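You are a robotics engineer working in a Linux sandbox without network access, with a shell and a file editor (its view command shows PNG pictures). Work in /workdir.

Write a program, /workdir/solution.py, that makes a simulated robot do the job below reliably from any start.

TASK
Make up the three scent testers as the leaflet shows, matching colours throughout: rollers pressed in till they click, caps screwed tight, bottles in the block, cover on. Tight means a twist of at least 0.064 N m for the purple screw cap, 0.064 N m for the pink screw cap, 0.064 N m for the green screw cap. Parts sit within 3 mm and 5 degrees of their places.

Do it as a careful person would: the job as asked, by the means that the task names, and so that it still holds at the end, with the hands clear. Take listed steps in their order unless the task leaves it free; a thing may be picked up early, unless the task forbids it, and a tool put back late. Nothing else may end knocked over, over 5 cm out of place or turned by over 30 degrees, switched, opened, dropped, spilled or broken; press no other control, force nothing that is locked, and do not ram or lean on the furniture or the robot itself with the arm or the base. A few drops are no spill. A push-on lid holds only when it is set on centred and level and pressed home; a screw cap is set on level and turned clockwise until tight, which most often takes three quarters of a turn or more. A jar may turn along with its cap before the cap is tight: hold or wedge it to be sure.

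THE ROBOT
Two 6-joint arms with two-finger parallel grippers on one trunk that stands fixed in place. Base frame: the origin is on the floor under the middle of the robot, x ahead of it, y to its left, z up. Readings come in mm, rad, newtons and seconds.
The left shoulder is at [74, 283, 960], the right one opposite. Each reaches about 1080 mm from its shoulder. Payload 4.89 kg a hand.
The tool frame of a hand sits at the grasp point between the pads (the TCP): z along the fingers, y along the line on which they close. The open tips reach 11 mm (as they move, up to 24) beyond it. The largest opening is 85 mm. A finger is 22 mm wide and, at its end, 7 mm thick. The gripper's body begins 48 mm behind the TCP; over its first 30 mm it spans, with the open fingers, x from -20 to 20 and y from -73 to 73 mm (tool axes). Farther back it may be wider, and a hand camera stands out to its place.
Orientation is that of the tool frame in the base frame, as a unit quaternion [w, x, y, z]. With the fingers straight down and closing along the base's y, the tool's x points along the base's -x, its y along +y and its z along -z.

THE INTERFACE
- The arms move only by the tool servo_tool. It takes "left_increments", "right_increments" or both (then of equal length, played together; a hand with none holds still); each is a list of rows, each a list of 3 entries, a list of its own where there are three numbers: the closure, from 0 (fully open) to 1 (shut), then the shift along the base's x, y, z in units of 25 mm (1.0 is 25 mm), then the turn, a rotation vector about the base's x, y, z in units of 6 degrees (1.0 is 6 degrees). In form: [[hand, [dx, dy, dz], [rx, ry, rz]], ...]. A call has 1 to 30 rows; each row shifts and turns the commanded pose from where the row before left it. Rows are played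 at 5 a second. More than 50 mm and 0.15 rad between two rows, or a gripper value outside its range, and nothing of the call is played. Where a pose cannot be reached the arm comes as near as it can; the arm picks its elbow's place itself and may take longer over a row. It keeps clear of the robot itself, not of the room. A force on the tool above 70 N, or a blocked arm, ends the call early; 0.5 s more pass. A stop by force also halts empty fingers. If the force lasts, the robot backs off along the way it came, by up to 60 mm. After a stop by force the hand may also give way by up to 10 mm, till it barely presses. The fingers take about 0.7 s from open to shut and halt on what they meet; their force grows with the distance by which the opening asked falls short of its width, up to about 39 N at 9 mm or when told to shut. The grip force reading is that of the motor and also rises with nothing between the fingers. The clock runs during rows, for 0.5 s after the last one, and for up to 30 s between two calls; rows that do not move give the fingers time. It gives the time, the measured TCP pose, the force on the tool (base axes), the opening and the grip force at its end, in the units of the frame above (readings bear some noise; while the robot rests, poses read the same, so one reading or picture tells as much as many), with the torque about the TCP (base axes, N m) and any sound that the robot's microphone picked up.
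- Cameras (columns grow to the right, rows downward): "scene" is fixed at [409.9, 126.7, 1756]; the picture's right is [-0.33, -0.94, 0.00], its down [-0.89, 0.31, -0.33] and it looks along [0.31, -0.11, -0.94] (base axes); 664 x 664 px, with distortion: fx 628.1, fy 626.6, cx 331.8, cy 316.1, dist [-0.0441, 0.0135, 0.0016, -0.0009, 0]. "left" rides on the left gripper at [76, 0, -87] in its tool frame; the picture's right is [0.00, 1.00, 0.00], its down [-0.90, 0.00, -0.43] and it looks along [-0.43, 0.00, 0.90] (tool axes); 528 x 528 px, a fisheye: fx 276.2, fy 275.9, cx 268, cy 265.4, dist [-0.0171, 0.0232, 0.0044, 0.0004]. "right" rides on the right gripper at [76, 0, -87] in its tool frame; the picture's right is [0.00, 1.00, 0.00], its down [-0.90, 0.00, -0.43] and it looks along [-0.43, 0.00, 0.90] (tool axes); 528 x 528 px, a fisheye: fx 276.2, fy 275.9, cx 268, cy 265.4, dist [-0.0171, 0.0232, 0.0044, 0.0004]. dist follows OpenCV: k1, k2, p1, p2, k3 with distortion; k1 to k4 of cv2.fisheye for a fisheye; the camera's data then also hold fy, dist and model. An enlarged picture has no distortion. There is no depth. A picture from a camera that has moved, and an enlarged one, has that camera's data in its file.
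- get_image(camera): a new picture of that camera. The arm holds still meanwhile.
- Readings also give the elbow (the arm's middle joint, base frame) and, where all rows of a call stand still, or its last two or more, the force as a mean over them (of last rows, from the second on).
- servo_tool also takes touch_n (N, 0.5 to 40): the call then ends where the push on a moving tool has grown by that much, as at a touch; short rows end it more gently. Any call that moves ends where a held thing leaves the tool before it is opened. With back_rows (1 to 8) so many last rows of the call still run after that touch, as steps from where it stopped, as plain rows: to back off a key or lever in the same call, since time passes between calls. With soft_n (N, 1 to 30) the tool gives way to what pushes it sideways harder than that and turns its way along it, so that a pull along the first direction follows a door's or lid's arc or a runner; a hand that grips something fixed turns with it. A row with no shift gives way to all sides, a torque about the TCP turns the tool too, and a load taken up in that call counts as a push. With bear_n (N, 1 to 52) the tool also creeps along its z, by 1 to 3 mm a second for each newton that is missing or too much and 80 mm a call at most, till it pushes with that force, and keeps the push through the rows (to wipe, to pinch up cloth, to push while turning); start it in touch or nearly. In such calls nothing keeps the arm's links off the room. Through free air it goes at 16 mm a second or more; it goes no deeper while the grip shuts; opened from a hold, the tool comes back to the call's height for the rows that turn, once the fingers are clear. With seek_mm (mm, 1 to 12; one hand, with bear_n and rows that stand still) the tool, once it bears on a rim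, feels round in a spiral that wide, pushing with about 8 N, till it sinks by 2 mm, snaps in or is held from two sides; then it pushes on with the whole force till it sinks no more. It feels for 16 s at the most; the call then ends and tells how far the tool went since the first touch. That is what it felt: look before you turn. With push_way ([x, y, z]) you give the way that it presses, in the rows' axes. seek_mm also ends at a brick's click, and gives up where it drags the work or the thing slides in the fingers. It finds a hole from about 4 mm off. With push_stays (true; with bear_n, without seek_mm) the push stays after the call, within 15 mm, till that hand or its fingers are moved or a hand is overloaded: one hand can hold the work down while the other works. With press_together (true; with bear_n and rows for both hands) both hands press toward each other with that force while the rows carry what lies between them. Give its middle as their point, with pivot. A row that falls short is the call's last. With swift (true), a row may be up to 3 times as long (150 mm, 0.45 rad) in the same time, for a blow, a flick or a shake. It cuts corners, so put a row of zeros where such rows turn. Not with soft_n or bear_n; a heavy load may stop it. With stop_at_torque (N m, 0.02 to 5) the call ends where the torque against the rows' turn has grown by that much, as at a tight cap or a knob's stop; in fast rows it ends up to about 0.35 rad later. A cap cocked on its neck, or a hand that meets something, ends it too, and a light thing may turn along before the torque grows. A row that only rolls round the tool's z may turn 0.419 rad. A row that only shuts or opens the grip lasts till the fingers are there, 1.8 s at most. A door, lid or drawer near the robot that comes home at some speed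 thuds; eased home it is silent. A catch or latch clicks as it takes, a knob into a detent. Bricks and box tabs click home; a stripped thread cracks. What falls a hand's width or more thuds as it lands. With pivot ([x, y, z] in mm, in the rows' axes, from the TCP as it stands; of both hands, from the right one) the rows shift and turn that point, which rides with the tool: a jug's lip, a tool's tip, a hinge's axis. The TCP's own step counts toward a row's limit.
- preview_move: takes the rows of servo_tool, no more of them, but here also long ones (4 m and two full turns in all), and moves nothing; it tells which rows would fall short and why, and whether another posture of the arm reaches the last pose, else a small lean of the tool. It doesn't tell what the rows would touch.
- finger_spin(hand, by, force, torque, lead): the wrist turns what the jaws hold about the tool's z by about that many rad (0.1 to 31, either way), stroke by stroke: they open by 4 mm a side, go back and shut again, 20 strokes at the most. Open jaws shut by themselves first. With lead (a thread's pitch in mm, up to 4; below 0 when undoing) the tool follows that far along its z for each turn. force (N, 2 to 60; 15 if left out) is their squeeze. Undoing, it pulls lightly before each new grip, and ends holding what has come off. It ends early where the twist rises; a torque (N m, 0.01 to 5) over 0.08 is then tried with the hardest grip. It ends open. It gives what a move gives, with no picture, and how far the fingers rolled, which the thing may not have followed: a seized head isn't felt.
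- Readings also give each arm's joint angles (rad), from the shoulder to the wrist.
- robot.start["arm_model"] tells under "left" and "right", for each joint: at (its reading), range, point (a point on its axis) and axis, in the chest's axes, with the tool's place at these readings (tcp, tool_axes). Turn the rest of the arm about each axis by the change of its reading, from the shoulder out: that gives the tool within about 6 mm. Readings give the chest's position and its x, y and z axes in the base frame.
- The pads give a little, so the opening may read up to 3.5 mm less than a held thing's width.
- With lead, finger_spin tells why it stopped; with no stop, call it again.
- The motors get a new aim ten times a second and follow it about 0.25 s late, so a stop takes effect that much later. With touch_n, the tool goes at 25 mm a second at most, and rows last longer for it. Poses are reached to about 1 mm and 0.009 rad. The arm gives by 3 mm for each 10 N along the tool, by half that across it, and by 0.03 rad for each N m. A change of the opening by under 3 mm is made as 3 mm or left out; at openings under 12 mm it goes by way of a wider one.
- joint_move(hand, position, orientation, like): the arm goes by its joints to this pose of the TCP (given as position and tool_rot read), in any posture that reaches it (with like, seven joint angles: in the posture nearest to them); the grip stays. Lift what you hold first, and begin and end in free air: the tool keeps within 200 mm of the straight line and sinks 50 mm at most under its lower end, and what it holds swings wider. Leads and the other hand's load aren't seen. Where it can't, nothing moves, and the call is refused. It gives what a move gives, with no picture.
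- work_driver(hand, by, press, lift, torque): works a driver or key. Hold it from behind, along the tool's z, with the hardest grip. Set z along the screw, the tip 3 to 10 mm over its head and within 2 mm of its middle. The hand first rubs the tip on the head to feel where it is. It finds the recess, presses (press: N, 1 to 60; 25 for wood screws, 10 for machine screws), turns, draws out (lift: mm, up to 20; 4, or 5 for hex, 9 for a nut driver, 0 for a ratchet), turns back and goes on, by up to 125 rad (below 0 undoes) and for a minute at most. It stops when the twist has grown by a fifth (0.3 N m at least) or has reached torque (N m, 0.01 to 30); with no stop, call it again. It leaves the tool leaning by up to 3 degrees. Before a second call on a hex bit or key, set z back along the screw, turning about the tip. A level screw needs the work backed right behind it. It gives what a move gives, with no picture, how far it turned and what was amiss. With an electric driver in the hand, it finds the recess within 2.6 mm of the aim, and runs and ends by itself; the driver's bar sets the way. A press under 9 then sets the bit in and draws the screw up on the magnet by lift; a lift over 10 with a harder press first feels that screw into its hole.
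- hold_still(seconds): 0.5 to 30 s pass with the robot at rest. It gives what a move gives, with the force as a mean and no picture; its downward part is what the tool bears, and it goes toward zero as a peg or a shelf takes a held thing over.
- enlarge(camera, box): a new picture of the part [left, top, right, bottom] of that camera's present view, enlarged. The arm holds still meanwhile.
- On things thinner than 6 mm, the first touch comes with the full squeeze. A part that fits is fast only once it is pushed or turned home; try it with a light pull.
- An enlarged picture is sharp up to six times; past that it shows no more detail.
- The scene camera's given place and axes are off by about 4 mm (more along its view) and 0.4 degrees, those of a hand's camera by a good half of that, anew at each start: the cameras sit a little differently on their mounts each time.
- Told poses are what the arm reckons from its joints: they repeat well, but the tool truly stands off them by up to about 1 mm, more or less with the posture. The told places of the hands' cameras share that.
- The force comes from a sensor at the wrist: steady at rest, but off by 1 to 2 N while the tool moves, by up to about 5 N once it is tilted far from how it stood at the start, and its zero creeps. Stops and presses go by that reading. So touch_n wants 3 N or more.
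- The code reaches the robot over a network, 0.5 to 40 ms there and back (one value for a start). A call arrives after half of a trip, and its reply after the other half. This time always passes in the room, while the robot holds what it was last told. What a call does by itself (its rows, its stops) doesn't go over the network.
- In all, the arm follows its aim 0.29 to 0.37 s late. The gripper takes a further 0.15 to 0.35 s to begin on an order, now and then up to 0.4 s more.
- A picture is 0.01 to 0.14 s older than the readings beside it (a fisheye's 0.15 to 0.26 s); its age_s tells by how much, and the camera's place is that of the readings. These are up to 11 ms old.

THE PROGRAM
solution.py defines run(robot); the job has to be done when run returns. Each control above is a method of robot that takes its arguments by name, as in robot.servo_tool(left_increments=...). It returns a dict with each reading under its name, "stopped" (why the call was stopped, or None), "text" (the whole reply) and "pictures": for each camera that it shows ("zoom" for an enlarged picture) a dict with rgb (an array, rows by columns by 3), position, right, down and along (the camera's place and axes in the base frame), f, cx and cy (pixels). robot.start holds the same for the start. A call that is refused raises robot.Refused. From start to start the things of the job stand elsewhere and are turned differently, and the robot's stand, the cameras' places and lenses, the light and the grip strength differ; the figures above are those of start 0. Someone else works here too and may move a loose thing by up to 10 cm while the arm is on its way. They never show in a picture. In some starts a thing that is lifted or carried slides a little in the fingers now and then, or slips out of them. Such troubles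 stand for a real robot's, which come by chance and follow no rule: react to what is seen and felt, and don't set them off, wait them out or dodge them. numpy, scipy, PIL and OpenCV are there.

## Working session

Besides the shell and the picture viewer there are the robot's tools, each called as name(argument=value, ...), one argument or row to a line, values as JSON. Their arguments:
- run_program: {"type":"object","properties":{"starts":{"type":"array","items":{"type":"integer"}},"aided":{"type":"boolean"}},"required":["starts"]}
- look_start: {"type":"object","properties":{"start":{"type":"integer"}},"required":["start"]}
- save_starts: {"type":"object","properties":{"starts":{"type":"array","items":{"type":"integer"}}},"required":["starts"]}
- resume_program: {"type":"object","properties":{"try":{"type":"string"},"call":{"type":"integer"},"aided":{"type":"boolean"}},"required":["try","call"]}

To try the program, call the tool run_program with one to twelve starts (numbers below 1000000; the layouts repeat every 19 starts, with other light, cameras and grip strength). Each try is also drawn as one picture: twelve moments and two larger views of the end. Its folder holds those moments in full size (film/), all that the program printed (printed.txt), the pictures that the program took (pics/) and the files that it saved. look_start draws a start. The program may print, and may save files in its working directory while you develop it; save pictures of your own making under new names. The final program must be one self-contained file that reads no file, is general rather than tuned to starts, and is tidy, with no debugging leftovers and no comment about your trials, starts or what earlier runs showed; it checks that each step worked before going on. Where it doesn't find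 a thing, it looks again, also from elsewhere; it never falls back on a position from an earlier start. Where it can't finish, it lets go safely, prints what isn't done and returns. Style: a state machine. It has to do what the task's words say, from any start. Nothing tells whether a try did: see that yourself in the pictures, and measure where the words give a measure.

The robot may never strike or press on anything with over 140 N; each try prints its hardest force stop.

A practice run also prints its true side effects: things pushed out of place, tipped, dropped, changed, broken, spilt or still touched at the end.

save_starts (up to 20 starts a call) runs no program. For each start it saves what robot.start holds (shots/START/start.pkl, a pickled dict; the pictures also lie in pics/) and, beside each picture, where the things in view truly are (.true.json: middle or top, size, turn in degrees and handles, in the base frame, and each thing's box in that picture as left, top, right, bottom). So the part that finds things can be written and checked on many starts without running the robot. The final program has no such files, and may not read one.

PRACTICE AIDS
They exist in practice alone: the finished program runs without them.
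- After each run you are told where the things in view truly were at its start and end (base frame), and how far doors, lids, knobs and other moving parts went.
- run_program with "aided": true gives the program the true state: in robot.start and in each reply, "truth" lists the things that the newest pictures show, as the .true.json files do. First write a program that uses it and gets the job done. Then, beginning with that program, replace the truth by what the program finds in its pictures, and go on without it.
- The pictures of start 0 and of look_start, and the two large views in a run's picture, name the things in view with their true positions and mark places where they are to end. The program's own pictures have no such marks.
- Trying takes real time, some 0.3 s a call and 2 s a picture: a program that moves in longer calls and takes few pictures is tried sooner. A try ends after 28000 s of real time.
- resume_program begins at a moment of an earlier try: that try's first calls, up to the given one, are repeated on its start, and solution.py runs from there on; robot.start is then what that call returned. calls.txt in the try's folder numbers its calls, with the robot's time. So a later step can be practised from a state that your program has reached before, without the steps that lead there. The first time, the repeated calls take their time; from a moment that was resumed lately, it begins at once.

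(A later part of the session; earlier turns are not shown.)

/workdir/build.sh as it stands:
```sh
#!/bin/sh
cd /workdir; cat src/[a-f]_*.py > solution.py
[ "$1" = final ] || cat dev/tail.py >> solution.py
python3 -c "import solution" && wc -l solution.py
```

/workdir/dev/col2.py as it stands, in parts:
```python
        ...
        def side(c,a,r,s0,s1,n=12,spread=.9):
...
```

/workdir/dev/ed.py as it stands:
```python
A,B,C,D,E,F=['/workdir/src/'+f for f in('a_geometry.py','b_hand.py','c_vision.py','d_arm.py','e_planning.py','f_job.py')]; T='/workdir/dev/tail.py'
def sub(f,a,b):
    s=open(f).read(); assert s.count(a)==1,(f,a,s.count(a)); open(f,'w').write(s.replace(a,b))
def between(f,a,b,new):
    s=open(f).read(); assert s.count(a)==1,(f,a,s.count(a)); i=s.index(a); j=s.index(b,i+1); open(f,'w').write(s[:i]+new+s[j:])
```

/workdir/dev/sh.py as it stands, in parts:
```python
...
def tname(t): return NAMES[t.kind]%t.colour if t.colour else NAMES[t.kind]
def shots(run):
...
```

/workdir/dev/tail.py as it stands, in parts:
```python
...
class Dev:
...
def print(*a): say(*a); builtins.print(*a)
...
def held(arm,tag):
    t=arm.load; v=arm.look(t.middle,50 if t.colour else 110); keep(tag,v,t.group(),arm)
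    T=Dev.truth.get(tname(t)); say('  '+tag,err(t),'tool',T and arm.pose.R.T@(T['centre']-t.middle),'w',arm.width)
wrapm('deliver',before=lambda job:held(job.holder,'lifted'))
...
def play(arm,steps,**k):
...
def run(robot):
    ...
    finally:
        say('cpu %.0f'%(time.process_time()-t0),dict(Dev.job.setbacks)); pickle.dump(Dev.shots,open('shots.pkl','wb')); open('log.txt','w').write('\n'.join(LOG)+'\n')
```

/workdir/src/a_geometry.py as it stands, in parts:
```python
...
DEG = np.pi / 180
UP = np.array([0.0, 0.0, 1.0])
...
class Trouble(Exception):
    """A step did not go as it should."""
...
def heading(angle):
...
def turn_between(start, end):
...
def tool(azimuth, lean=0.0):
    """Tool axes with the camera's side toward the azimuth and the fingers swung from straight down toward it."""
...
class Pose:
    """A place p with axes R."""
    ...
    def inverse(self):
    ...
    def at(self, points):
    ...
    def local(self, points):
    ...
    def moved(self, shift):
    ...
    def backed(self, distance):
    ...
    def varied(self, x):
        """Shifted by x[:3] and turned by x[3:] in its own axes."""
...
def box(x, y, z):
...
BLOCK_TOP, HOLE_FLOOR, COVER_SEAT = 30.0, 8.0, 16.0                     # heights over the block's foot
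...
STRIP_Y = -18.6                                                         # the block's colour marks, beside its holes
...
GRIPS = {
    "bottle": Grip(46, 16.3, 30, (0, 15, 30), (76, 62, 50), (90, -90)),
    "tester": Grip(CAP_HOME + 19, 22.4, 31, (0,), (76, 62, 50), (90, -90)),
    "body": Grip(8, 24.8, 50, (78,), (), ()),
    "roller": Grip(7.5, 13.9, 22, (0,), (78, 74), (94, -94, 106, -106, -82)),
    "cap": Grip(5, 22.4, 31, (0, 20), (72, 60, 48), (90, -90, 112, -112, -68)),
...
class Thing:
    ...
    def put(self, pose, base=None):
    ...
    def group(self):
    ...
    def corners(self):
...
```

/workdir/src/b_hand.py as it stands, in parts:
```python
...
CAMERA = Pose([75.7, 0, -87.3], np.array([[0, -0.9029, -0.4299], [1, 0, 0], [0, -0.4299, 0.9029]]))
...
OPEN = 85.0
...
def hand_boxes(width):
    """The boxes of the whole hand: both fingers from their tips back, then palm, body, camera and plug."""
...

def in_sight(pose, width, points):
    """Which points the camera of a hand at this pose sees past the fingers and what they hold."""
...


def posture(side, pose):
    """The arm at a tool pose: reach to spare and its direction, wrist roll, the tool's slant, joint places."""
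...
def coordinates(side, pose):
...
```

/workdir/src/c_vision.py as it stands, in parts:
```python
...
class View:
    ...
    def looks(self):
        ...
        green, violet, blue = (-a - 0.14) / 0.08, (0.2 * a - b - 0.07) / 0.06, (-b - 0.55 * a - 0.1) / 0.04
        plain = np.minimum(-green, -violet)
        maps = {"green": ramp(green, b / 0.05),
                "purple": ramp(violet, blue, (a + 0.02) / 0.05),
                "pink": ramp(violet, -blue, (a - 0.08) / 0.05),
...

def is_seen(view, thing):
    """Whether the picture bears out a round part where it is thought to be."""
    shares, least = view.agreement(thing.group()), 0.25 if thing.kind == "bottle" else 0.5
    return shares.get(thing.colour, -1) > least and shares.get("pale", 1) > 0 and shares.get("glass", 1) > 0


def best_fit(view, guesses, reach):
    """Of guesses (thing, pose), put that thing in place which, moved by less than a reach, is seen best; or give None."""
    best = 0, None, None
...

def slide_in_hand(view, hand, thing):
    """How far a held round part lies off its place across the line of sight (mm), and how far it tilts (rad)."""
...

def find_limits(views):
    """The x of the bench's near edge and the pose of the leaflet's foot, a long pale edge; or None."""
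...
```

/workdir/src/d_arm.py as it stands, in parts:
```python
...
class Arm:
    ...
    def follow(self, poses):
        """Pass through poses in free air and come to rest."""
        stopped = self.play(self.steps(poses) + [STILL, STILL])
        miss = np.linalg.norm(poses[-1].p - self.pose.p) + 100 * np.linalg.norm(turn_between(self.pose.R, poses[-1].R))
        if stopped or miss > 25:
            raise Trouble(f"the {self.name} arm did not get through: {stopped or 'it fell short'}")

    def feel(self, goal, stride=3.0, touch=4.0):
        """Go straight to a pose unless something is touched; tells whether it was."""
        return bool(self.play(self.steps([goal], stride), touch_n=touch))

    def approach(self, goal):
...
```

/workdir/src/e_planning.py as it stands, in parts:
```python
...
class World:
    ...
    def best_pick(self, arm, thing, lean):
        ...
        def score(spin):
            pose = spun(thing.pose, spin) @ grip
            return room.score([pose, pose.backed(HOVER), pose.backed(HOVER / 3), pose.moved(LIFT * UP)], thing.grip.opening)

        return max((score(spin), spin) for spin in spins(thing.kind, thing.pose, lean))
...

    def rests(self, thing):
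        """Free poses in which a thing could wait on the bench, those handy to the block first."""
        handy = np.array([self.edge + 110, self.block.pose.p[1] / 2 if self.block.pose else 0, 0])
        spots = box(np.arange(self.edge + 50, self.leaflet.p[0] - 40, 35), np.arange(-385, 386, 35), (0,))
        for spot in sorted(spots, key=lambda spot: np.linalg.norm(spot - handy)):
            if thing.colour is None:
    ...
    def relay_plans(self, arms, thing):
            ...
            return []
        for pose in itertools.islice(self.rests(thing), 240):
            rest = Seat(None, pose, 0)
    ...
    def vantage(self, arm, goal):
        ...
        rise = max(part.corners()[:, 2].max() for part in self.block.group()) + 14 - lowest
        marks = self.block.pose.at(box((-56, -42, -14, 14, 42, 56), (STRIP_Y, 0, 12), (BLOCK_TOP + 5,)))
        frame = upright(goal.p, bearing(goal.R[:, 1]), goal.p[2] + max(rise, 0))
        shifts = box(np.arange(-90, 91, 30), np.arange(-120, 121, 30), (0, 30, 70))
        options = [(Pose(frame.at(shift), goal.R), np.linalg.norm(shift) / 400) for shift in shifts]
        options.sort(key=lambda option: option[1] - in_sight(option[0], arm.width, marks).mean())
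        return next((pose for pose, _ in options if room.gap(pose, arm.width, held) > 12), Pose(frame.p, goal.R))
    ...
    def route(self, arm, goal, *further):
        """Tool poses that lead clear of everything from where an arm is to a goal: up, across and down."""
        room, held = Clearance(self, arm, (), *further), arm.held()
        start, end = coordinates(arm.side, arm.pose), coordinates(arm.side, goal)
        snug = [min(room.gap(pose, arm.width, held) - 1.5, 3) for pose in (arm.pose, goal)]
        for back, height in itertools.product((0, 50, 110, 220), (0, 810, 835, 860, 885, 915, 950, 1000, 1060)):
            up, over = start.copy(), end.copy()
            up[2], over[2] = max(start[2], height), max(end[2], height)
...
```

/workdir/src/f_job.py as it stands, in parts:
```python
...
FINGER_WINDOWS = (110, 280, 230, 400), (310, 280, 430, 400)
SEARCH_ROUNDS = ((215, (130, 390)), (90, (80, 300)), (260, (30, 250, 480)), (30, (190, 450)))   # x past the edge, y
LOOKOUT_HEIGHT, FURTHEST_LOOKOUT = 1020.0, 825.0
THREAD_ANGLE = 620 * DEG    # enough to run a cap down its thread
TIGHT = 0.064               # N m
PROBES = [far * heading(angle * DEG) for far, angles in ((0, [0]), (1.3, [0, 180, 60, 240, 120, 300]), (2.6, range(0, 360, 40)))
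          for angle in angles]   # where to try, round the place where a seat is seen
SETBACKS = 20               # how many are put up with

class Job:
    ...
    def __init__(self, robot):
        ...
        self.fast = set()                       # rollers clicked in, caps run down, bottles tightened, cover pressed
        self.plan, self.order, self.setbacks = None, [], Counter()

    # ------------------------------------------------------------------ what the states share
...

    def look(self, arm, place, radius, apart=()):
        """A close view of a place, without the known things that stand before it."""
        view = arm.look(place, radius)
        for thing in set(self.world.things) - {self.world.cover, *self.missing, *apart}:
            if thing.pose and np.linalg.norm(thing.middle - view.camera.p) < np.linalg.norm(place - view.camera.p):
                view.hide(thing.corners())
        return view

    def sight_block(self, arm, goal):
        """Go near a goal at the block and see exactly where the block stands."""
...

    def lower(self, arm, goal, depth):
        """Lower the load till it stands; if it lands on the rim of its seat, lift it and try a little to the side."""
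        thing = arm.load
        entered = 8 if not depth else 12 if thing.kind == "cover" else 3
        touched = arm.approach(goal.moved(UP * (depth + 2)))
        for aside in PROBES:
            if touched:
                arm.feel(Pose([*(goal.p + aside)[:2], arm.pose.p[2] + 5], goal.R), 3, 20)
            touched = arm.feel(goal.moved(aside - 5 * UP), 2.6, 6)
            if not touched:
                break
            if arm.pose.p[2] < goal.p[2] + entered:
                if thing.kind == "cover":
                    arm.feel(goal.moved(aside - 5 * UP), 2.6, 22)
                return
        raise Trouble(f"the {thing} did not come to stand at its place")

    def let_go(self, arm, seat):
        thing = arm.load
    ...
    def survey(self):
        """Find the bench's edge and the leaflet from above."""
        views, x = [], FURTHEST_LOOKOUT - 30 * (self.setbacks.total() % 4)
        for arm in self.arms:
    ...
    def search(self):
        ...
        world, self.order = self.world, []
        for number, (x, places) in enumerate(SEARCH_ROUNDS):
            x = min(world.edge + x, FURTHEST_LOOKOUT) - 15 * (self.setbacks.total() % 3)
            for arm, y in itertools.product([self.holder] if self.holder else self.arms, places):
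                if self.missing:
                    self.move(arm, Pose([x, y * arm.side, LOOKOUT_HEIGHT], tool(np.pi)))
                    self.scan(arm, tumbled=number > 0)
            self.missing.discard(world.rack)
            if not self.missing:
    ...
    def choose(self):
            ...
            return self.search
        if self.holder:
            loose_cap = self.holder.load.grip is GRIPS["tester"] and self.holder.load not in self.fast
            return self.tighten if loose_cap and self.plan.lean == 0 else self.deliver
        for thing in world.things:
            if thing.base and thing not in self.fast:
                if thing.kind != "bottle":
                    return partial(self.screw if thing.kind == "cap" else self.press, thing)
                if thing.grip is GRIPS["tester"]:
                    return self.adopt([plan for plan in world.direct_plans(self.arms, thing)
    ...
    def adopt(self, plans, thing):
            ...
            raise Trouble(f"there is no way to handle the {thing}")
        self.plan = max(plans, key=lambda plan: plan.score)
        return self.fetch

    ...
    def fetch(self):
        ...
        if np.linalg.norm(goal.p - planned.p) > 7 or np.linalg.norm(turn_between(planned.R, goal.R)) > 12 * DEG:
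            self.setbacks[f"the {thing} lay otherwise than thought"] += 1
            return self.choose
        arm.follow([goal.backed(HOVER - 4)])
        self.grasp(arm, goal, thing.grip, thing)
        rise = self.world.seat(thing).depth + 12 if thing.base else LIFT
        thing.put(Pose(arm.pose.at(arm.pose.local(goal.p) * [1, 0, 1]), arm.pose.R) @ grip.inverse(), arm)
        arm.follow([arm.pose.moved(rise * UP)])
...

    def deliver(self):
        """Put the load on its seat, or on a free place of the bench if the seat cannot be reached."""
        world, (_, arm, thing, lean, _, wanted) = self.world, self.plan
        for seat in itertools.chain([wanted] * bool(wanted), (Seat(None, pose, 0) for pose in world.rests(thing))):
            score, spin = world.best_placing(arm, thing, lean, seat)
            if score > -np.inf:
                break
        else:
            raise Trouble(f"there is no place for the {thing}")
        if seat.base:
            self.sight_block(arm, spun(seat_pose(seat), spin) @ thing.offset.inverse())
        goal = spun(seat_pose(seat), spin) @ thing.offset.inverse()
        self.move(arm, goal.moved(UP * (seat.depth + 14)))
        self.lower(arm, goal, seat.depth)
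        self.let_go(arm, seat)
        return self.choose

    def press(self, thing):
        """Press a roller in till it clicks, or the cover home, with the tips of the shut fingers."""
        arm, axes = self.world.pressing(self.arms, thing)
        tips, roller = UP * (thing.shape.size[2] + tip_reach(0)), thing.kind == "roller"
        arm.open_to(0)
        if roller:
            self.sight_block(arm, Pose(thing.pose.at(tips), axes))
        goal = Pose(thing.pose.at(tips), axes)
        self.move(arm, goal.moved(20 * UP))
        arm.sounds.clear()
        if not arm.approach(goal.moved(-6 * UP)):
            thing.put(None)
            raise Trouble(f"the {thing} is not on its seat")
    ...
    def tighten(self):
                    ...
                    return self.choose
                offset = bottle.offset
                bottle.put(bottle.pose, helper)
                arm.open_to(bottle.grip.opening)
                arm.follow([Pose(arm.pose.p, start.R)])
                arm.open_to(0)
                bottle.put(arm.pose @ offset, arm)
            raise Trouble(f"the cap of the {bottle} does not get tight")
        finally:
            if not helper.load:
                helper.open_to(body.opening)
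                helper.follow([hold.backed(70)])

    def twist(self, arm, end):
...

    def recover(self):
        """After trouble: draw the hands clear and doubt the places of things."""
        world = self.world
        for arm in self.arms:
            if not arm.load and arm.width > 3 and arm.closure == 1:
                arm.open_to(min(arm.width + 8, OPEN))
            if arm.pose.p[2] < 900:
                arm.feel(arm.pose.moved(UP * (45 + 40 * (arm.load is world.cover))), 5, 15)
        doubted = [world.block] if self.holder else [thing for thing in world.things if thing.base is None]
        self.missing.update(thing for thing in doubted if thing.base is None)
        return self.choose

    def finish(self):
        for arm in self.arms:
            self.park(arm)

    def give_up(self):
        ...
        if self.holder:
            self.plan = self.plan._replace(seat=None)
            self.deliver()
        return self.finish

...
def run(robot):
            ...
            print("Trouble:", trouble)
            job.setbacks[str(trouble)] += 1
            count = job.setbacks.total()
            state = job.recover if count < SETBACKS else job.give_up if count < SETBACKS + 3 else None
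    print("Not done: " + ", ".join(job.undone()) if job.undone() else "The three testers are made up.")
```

View /tmp/a.png

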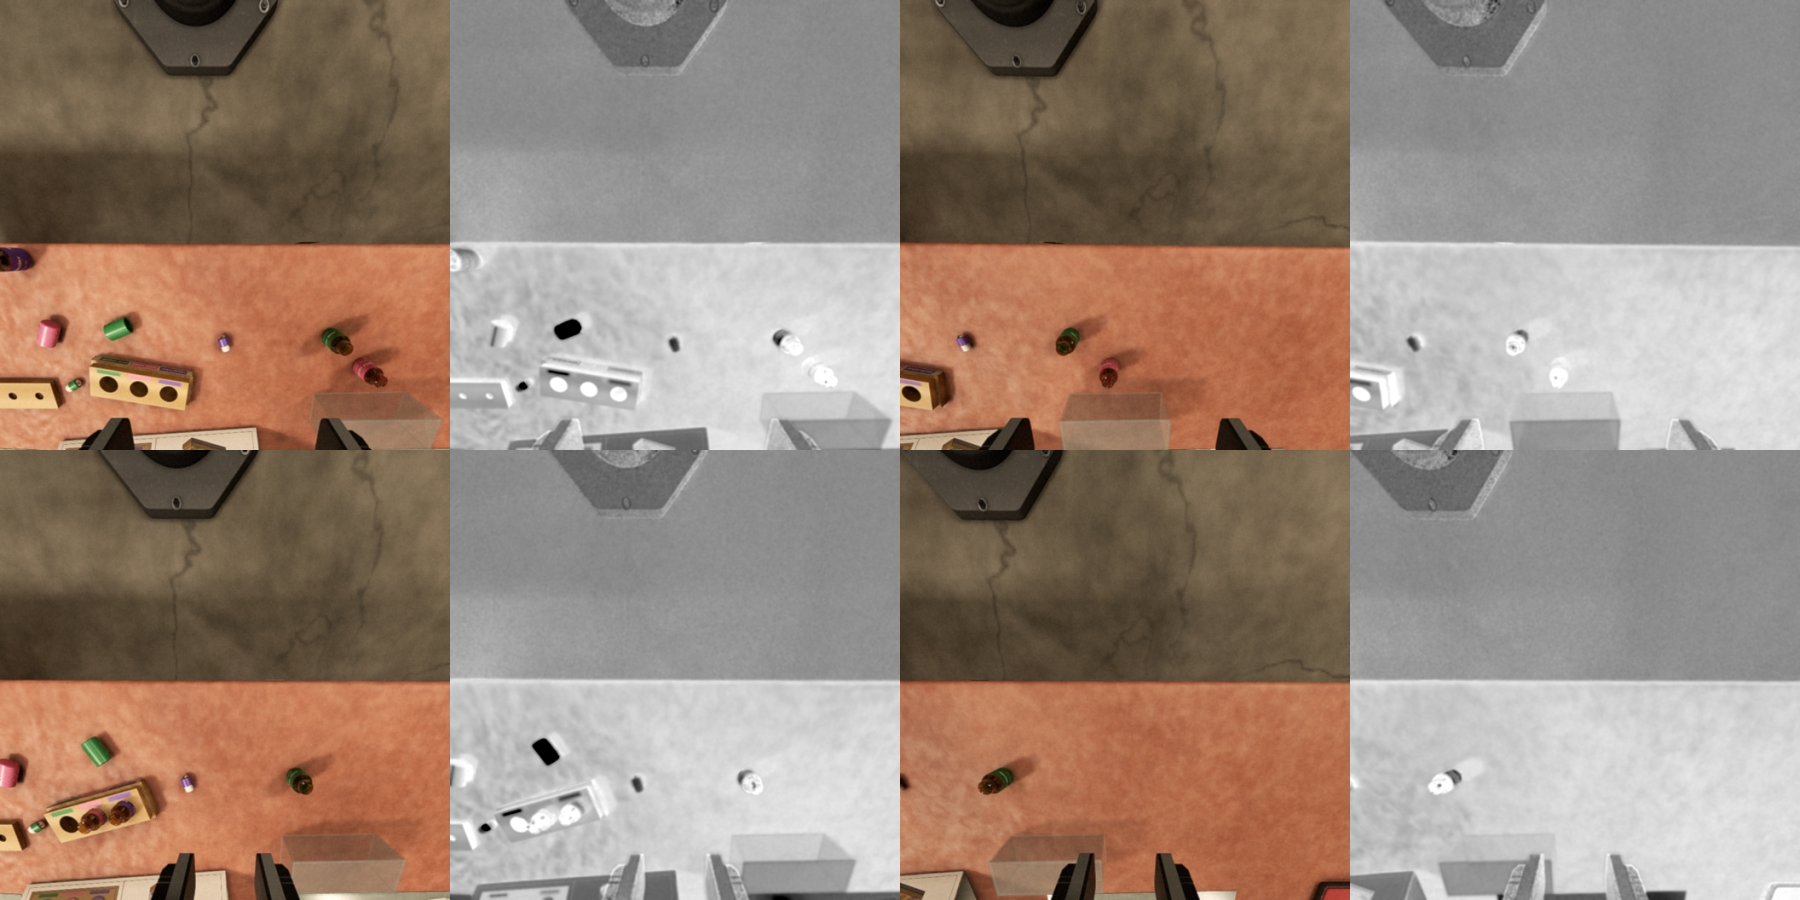

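```bash
cd /workdir && python3 - <<'E'
exec(open('/workdir/dev/ed.py').read())
# ---- hand
between(B,'def in_sight(pose, width, points):','def posture(','''def in_sight(pose, width, load, points):
    """Which points the camera of a hand at this pose sees past the fingers and their load (balls in tool axes)."""
    rays = pose.local(points) - CAMERA.p
    bulk = [(load[:, :3] - load[:, 3:]).min(0, initial=0), (load[:, :3] + load[:, 3:]).max(0, initial=0)]
    crossings = (np.array([*hand_boxes(int(width))[:9], bulk]) - CAMERA.p) / (rays[:, None, None] + 1e-9)
    hidden = (np.maximum(crossings.min(2).max(2), 0) < np.minimum(crossings.max(2).min(2), 1)).any(1)
    return ~hidden & (rays @ CAMERA.R[:, 2] > np.cos(0.8) * np.linalg.norm(rays, axis=1))


''')
# ---- vision
sub(C,'''        plain = np.minimum(-green, -violet)
''','''        plain = np.minimum(-green, -violet)
        shaded = np.minimum((usual_light - 0.8 - light) / 0.2, 0.5)   # lit by the red bench alone, purple looks pink
''')
sub(C,'''ramp(violet, blue, (a + 0.02) / 0.05)''','''ramp(violet, np.maximum(blue, shaded), (a + 0.02) / 0.05)''')
between(C,'def is_seen(view, thing):','def best_fit(','''def is_seen(view, thing):
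    """Whether the picture bears out a round part where it is thought to be; from right above, a bottle shows only glass."""
    shares = view.agreement(thing.group())
    own = shares.get(thing.colour, shares.get("glass", -1))
    return own > (0.25 if thing.kind == "bottle" else 0.35) and shares.get("pale", 1) > 0 and shares.get("glass", 1) > 0


''')
between(C,'def slide_in_hand(','def find_limits(','')
# ---- arm
sub(D,'''        stopped = self.play(self.steps(poses) + [STILL, STILL])
        miss = np.linalg.norm(poses[-1].p - self.pose.p) + 100 * np.linalg.norm(turn_between(self.pose.R, poses[-1].R))
        if stopped or miss > 25:
            raise Trouble(f"the {self.name} arm did not get through: {stopped or 'it fell short'}")
''','''        stopped = self.play(self.steps(poses) + [STILL, STILL])
        if stopped:
            raise Trouble(f"the {self.name} arm was {stopped}")
        self.check_arrival(poses[-1])

    def check_arrival(self, goal):
        if np.linalg.norm(goal.p - self.pose.p) + 100 * np.linalg.norm(turn_between(self.pose.R, goal.R)) > 12:
            raise Trouble(f"the {self.name} arm fell short")
''')
sub(D,'''        return bool(self.play(self.steps([goal], stride), touch_n=touch))
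''','''        touched = bool(self.play(self.steps([goal], stride), touch_n=touch))
        if not touched:
            self.check_arrival(goal)
        return touched
''')
# ---- planning
sub(E,'''            return room.score([pose, pose.backed(HOVER), pose.backed(HOVER / 3), pose.moved(LIFT * UP)], thing.grip.opening)
''','''            ease = room.score([pose, pose.backed(HOVER), pose.backed(HOVER / 3), pose.moved(LIFT * UP)], thing.grip.opening)
            sight = np.linspace(pose.backed(HOVER).at(CAMERA.p), thing.middle, 14)[:-2]
            return ease - 5 * (ease > -np.inf and room.between(np.insert(sight, 3, 12, axis=1)) < 0)
''')
between(E,'    def rests(self, thing):','        spots = box(','''    def rests(self, thing, near):
        """Free poses in which a thing could wait on the bench, those near a place first."""
''')
sub(E,'np.linalg.norm(spot - handy)','np.linalg.norm((spot - near)[:2])')
sub(E,"for pose in itertools.islice(self.rests(thing), 240):","for pose in itertools.islice(self.rests(thing, [self.edge + 110, self.block.pose.p[1] / 2, 0]), 240):")
sub(E,"shifts = box(np.arange(-90, 91, 30), np.arange(-120, 121, 30), (0, 30, 70))","shifts = box(*[np.arange(-120, 121, 30)] * 2, (0, 30, 70))")
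sub(E,"in_sight(option[0], arm.width, marks)","in_sight(option[0], arm.width, held, marks)")
sub(E,"box((-56, -42, -14, 14, 42, 56), (STRIP_Y, 0, 12), (BLOCK_TOP + 5,))","box((-64, -42, -21, 0, 21, 42, 64), (STRIP_Y, 0, -STRIP_Y), (BLOCK_TOP + 5,))")
sub(E,'''        """Tool poses that lead clear of everything from where an arm is to a goal: up, across and down."""
''','''        """Tool poses that lead clear of everything from where an arm is to a goal: up, across and down.

        A load is carried as low as may be; an empty hand passes over anything that may stand on the bench."""
''')
sub(E,'''        for back, height in itertools.product((0, 50, 110, 220), (0, 810, 835, 860, 885, 915, 950, 1000, 1060)):
''','''        low = (0, 810, 835, 860) if arm.load or np.linalg.norm((end - start)[:2]) < 60 else ()
        for back, height in itertools.product((0, 50, 110, 220), (*low, 885, 915, 950, 1000, 1060)):
''')
# ---- job
between(F,'SEARCH_ROUNDS = ','THREAD_ANGLE','''LOOKOUT_HEIGHT = 1020.0
# how far past the bench's edge the camera stands, the azimuth of its side of the hand, and its places along the bench
SEARCH_ROUNDS = ((150, 90, (190, 420)), (110, 180, (130, 390)), (230, 110, (60, 290, 520)), (20, 180, (0, 230, 460)))
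''')
between(F,'PROBES = ','SETBACKS','''PROBES = [far * heading(angle * DEG) for far, angles in ((0, [0]), (1.3, [0, 180, 60, 240, 120, 300]), (2.6, range(30, 360, 60)))
          for angle in angles]   # where to try, round the place where a seat is seen
ENTERED = {"bottle": 12.0, "roller": 3.5, "cap": 10.0, "cover": 12.3}   # a part this near its seat is past the rim
''')
sub(F,'''        self.plan, self.order, self.setbacks = None, [], Counter()
''','''        self.plan, self.origin, self.order = None, None, []
        self.setbacks, self.failed_ways = 0, Counter()
''')
between(F,'    def look(self, arm, place, radius, apart=()):','    def sight_block(','''    def look(self, arm, place, radius, apart=()):
        """A close view of a place, without the known things that stand before it."""
        view = arm.look(place, radius)
        for thing in set(self.world.things) - {*self.missing, *apart}:
            if thing.pose and np.linalg.norm(thing.middle - view.camera.p) < np.linalg.norm(place - view.camera.p):
                view.hide(thing.corners())
        return view

''')
between(F,'    def lower(self, arm, goal, depth):','    def let_go(','''    def lower(self, arm, goal, depth):
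        """Lower the load till it stands; if it lands on the rim of its seat, lift it and try a little to the side."""
        thing = arm.load
        touched = arm.approach(goal.moved(UP * (depth + 2)))
        for aside in PROBES if depth else PROBES[:1]:
            if touched:
                clear = arm.pose.moved(UP * min(6, depth))
                arm.play(arm.steps([clear], 3) + [((goal.p + aside - clear.p) * [1, 1, 0], np.zeros(3))])
            touched = arm.feel(goal.moved(aside - 6 * UP), 2.6, 6)
            if not touched:
                break
            if arm.pose.p[2] < goal.p[2] + (ENTERED[thing.kind] if depth else 10):
                return
        raise Trouble(f"the {thing} did not come to stand at its place")

''')
sub(F,"views, x = [], FURTHEST_LOOKOUT - 30 * (self.setbacks.total() % 4)","views, x = [], 825 - 30 * (self.setbacks % 4)")
between(F,'        for number, (x, places) in enumerate(SEARCH_ROUNDS):','            self.missing.discard(world.rack)','''        for number, (depth, azimuth, places) in enumerate(SEARCH_ROUNDS):
            for arm, y in itertools.product(self.arms, places):
                if self.missing:
                    axes = tool(azimuth * DEG * arm.side)
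                    place = [world.edge + depth, (y + 15 * (self.setbacks % 3)) * arm.side, LOOKOUT_HEIGHT]
                    self.move(arm, within_reach(arm.side, coordinates(arm.side, Pose(place - CAMERA.p[0] * axes[:, 0], axes))))
                    self.scan(arm, tumbled=number > 0)
''')
between(F,'''        if self.missing:
            return self.search''','        for thing in world.things:','''        if self.holder:
            if self.missing:
                return self.set_aside
            loose_cap = self.holder.load.grip is GRIPS["tester"] and self.holder.load not in self.fast
            return self.tighten if loose_cap and self.plan.lean == 0 else self.deliver
        if self.missing:
            return self.search
''')
sub(F,"        self.plan = max(plans, key=lambda plan: plan.score)\n","        self.plan = max(plans, key=lambda plan: plan.score - 3 * self.failed_ways[plan[1:4]])\n")
sub(F,'''            self.setbacks[f"the {thing} lay otherwise than thought"] += 1
            return self.choose
''','''            self.surprises[thing] += 1
            if self.surprises[thing] % 4 == 0:
                raise Trouble(f"the {thing} keeps lying otherwise than thought")
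            return self.choose
''')
sub(F,"self.setbacks, self.failed_ways = 0, Counter()","self.setbacks, self.surprises, self.failed_ways = 0, Counter(), Counter()")
sub(F,'''        rise = self.world.seat(thing).depth + 12 if thing.base else LIFT
''','''        self.origin, rise = thing.pose.p, self.world.seat(thing).depth + 12 if thing.base else LIFT
''')
between(F,'    def deliver(self):','    def press(','''    def deliver(self):
        """Put the load on its seat."""
        world, (_, arm, thing, lean, _, seat) = self.world, self.plan
        score, spin = world.best_placing(arm, thing, lean, seat)
        if score == -np.inf:
            raise Trouble(f"the place for the {thing} is out of reach")
        if seat.base:
            self.sight_block(arm, spun(seat_pose(seat), spin) @ thing.offset.inverse())
        if seat.base and thing is world.cover:
            pose, share = trace_cover(arm.look(thing.pose.at([0, 0, 78]), 110), thing.pose, np.array([1, 0, 3, 0, 0.02, 0]))
            thing.put(pose if share > 0.6 else thing.pose, arm)
        goal = spun(seat_pose(seat), spin) @ thing.offset.inverse()
        self.move(arm, goal.moved(UP * (seat.depth + 14)))
        self.lower(arm, goal, seat.depth)
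        if seat.base and thing is world.cover:
            arm.feel(arm.pose.moved(-18 * UP), 2.6, 22)
        self.let_go(arm, seat)
        return self.choose

    def set_aside(self):
        """Plan to put the load on a free place of the bench, near where it came from."""
        _, arm, thing, lean, _, _ = self.plan
        for pose in self.world.rests(thing, self.origin + 40 * heading(2.4 * self.setbacks)):
            if self.world.best_placing(arm, thing, lean, Seat(None, pose, 0))[0] > 0:
                self.plan = self.plan._replace(seat=Seat(None, pose, 0))
                return self.deliver
        raise Trouble(f"there is no place for the {thing}")

''')
sub(F,'''                offset = bottle.offset
                bottle.put(bottle.pose, helper)
                arm.open_to(bottle.grip.opening)
                arm.follow([Pose(arm.pose.p, start.R)])
                arm.open_to(0)
                bottle.put(arm.pose @ offset, arm)
            raise Trouble(f"the cap of the {bottle} does not get tight")
        finally:
            if not helper.load:
                helper.open_to(body.opening)
                helper.follow([hold.backed(70)])
''','''                arm.open_to(bottle.grip.opening)
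                arm.follow([Pose(arm.pose.p, start.R)])
                arm.open_to(0)
            raise Trouble(f"the cap of the {bottle} does not get tight")
        finally:
            arm.open_to(0)
            helper.open_to(body.opening)
            helper.follow([hold.backed(70)])
''')
between(F,'    def recover(self):','    def finish(self):','''    def recover(self):
        """After trouble: draw the hands clear and doubt the places of all that lies loose."""
        world = self.world
        if self.plan:
            self.failed_ways[self.plan[1:4]] += 1
        for arm in self.arms:
            if not arm.load and arm.width > 3 and arm.closure == 1:
                arm.open_to(min(arm.width + 8, OPEN))
            if arm.pose.p[2] < 900:
                arm.play(arm.steps([arm.pose.moved(UP * (35 + 50 * (arm.load is world.cover)))], 5), touch_n=15)
        if not world.cover.base or self.holder:
            self.missing.update(thing for thing in world.things if thing.base is None)
        return self.choose

''')
sub(F,'''            self.plan = self.plan._replace(seat=None)
            self.deliver()
''','''            self.set_aside()()
''')
sub(F,'''            job.setbacks[str(trouble)] += 1
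            count = job.setbacks.total()
            state = job.recover if count < SETBACKS else job.give_up if count < SETBACKS + 3 else None
''','''            job.setbacks += 1
            state = job.recover if job.setbacks < SETBACKS else job.give_up if job.setbacks < SETBACKS + 3 else None
''')
sub(T,"dict(Dev.job.setbacks))","Dev.job.setbacks)")
sub(T,"'w',arm.width)","'w',arm.width,'F',arm.force)")
E
./build.sh; cat > /tmp/q.py <<'E'
import sys; sys.path.insert(0,'/workdir/dev')
from sh import *
for run in('019_start2','018_start0'):
  for v in shots(run):
    if v.tag in('held','lifted') and v.things[0].kind=='cover':
        t=v.things[0]; T=v.truth['clear cover']
        for d in([0,0,0,0,0,0],[1,0,5,0,0.03,0]):
            p,s=trace_cover(v,t.pose.varied(d),np.array([1,0,3,0,.02,0])); print(run,v.call,t.pose.local(T['centre'])-[0,0,39],t.pose.local(p.p),turn_between(t.pose.R,p.R)/DEG,round(s,2))
for run in ['019_start%d'%i for i in range(1,7)]:
  o=[]
  for v in shots(run):
    t=v.things[0]
    if v.tag=='loose' and t.colour and tname(t) in v.truth:
        ok=identify(v,[t],t.middle,t.lying==(t.kind=='bottle')); e=(t.middle-v.truth[tname(t)]['centre'])[:2]; s=v.agreement([t])
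        if not ok or abs(e).max()>1.2 or s.get(t.colour,0)<.6: o.append('%d %s %s %s'%(v.call,t,ok and e,{k[:2]:round(float(x),2) for k,x in s.items()}))
  print(run,*o[:5],sep='\n   ')
E
OMP_NUM_THREADS=1 python3 /tmp/q.py
```

```text
1704 solution.py
019_start2 577 [ 0.3  0.3 -0.3] [ 0.9  0.  -2.4] [ 0.4 -0.  -0. ] 1.0
019_start2 577 [ 0.3  0.3 -0.3] [ 0.9  0.  -2.4] [ 0.4 -0.  -0. ] 1.0
019_start2 581 [ 0.4  0.2 -2.4] [ 1.4  0.  -5.2] [0.7 0.2 0. ] 1.0
019_start2 581 [ 0.4  0.2 -2.4] [ 1.5  0.  -5.4] [0.8 0.2 0. ] 1.0
018_start0 463 [-0.   0.8  0.5] [ 0.4 -0.  -2.6] [-0.3  0.2 -0. ] 0.96
018_start0 463 [-0.   0.8  0.5] [ 0.7 -0.  -2.8] [-0.5  0.3 -0. ] 1.0
019_start1
   62 pink bottle None {'gl': 0.09, 'pi': -0.78}
   86 pink bottle None {'gl': 0.17, 'pi': -0.69}
   110 pink bottle None {'gl': 0.18, 'pi': -0.67}
   134 pink bottle None {'gl': 0.17, 'pi': -0.73}
   158 pink bottle None {'gl': 0.18, 'pi': -0.68}
019_start2
   47 purple bottle [ 0.4 -0.3] {'gl': 0.12, 'pu': 0.58}
   88 green bottle [0.1 0.2] {'gl': 0.41, 'gr': 0.55}
019_start3
   42 purple bottle [-0.4  0.8] {'gl': 0.41, 'pu': 0.39}
   61 green bottle [-0.  -0.1] {'gl': 0.42, 'gr': 0.57}
019_start4
   119 pink bottle [-0.4  0. ] {'gl': 0.15, 'pi': 0.4}
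   139 green bottle [0.9 0.6] {'gl': 0.45}
   213 green bottle [0.9 0.7] {'gl': 0.45}
   234 green bottle [0.7 0.8] {'gl': 0.45}
   255 green bottle [0.8 0.6] {'gl': 0.46}
019_start5
   62 green bottle [-0.8  0.6] {'gl': 0.32, 'gr': 0.48}
   82 purple bottle [0.1 0.2] {'gl': 0.27, 'pu': 0.49}
   102 purple roller None {'pu': -1.0, 'pa': -1.0}
   489 purple cap [-1.8 -1.3] {'pu': 0.83}
   493 purple cap [-0.7 -1.4] {'pu': 0.76}
019_start6
   60 purple bottle [-0.2  0.1] {'gl': 0.24, 'pu': 0.38}
   101 green bottle [0.1 0.7] {'gl': 0.42, 'gr': 0.52}
   408 purple cap None {'pu': -1.0}
```

```bash
cd /workdir && (OMP_NUM_THREADS=1 python3 dev/p1.py "range(10)" > /tmp/p_a.txt 2>&1 & OMP_NUM_THREADS=1 python3 dev/p1.py "range(10,19)" > /tmp/p_b.txt 2>&1; wait); cat /tmp/p_a.txt /tmp/p_b.txt | sed -E 's/\([-0-9,;]*\)//g; s/\[[-0-9 ]*\]-?[0-9]*//g' | cut -c1-250
```

```text
0 6s worst 10 grB:l0 piB:l0 puB:l0 piR:r74 grR:l78 puR:r78 piC:r60 puC:r72 grC:l72 r45 l46 r46 cover:l0
1 6s worst 8 puB:l0 piB:l0 grB:r0 grR:r78 RELAY-piR:r-94 piR:r78 puR:l78 puC:r72 piC:r48 grC:r72 l45 l45 l46 cover:l0
2 6s worst 11 puB:r0 piB:r0 grB:l0 RELAY-piR:r-94 piR:l78 puR:r78 grR:r78 piC:r60 puC:r60 grC:r72 l46 l45 l45 cover:l0
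3 7s worst 11 puB:l0 grB:l0 piB:l0 piR:r78 puR:l78 RELAY-grR:l94 grR:r78 piC:r72 RELAY-grC:l90 grC:r72 puC:r60 r45 r46 l45 cover:l0
4 9s worst -inf RELAY-block:r12 26[-20.   0.   0.] worst 10 BOXED green cap RELAY-grC:r72 puB:r0 piB:l15 grB:l30 RELAY-piR:r94 piR:l74 puR:l78 grR:r78 piC:l72 puC:r60 grC:r72 l46 r43 r43 cover:l12
5 6s worst 12 piB:l0 grB:r0 puB:l0 puR:r78 piR:r78 grR:r78 piC:l72 grC:r72 puC:l72 l45 l45 r46 cover:l0
6 9s worst -inf RELAY-block:l12 -14[-20.   0.   0.] worst 10 puB:l0 piB:l0 grB:l0 piR:r74 RELAY-grR:l-94 grR:l74 puR:r78 piC:r72 grC:r60 RELAY-puC:r90 puC:r72 l45 l42 l42 cover:l0
7 7s worst 10 grB:r0 puB:l0 piB:l0 piR:l74 puR:l74 grR:r78 piC:l60 puC:l72 grC:r72 l45 r46 r45 cover:l0
8 5s worst 10 puB:l0 piB:l0 grB:l0 puR:r78 piR:l78 grR:l78 grC:l72 piC:l60 puC:r72 l46 l46 l45 cover:l0
9 6s worst 10 grB:l15 piB:l0 puB:l0 grR:r78 piR:r78 puR:r78 grC:r60 piC:r72 puC:r72 l44 l45 l45 cover:l0
10 9s worst -inf RELAY-block:l12 0[-14.1  14.1   0. ] worst 10 BOXED green cap RELAY-grC:l60 puB:l0 piB:l0 grB:l0 piR:r78 grR:r78 puR:r78 piC:r72 puC:r72 grC:l72 l45 l42 l42 cover:l0
11 5s worst 10 puB:l0 piB:l0 grB:l0 puR:l78 piR:l78 grR:r78 piC:l48 puC:l48 grC:r72 l43 l46 l45 cover:l0
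12 7s worst 8 BOXED pink roller puB:r0 grB:r0 piB:l0 grR:r74 RELAY-rack:r0 piR:r78 RELAY-puR:r-94 puR:l78 RELAY-puC:r-90 puC:r60 piC:l72 grC:l72 r46 r46 l46 cover:l0
13 6s worst 10 BOXED pink roller puB:l0 piB:l0 grB:l0 piR:r74 puR:l78 RELAY-grR:r-94 grR:r78 piC:r72 puC:l72 grC:r72 l45 l45 l44 cover:l0
14 6s worst 10 piB:l15 puB:r0 grB:l0 grR:l74 piR:l74 puR:r78 grC:r60 piC:r72 puC:r72 r42 r42 l45 cover:l12
15 6s worst 8 puB:l0 piB:l0 grB:r0 puR:r78 piR:l78 grR:l78 piC:l72 puC:r72 grC:r72 l46 l46 l46 cover:l0
16 8s worst 10 puB:r0 piB:l0 grB:r0 grR:r74 RELAY-piR:r94 piR:r78 puR:r78 piC:l60 grC:r48 RELAY-puC:l90 puC:l60 r46 r46 r46 cover:l0
17 6s worst 9 grB:r0 piB:l0 puB:r0 puR:r74 piR:l74 grR:r78 piC:r72 puC:r48 grC:r72 l45 l45 r45 cover:l12
18 6s worst 10 piB:l0 puB:l0 grB:l0 piR:l78 grR:r78 puR:l78 piC:l72 puC:r72 grC:r72 l45 l45 l46 cover:l0
```

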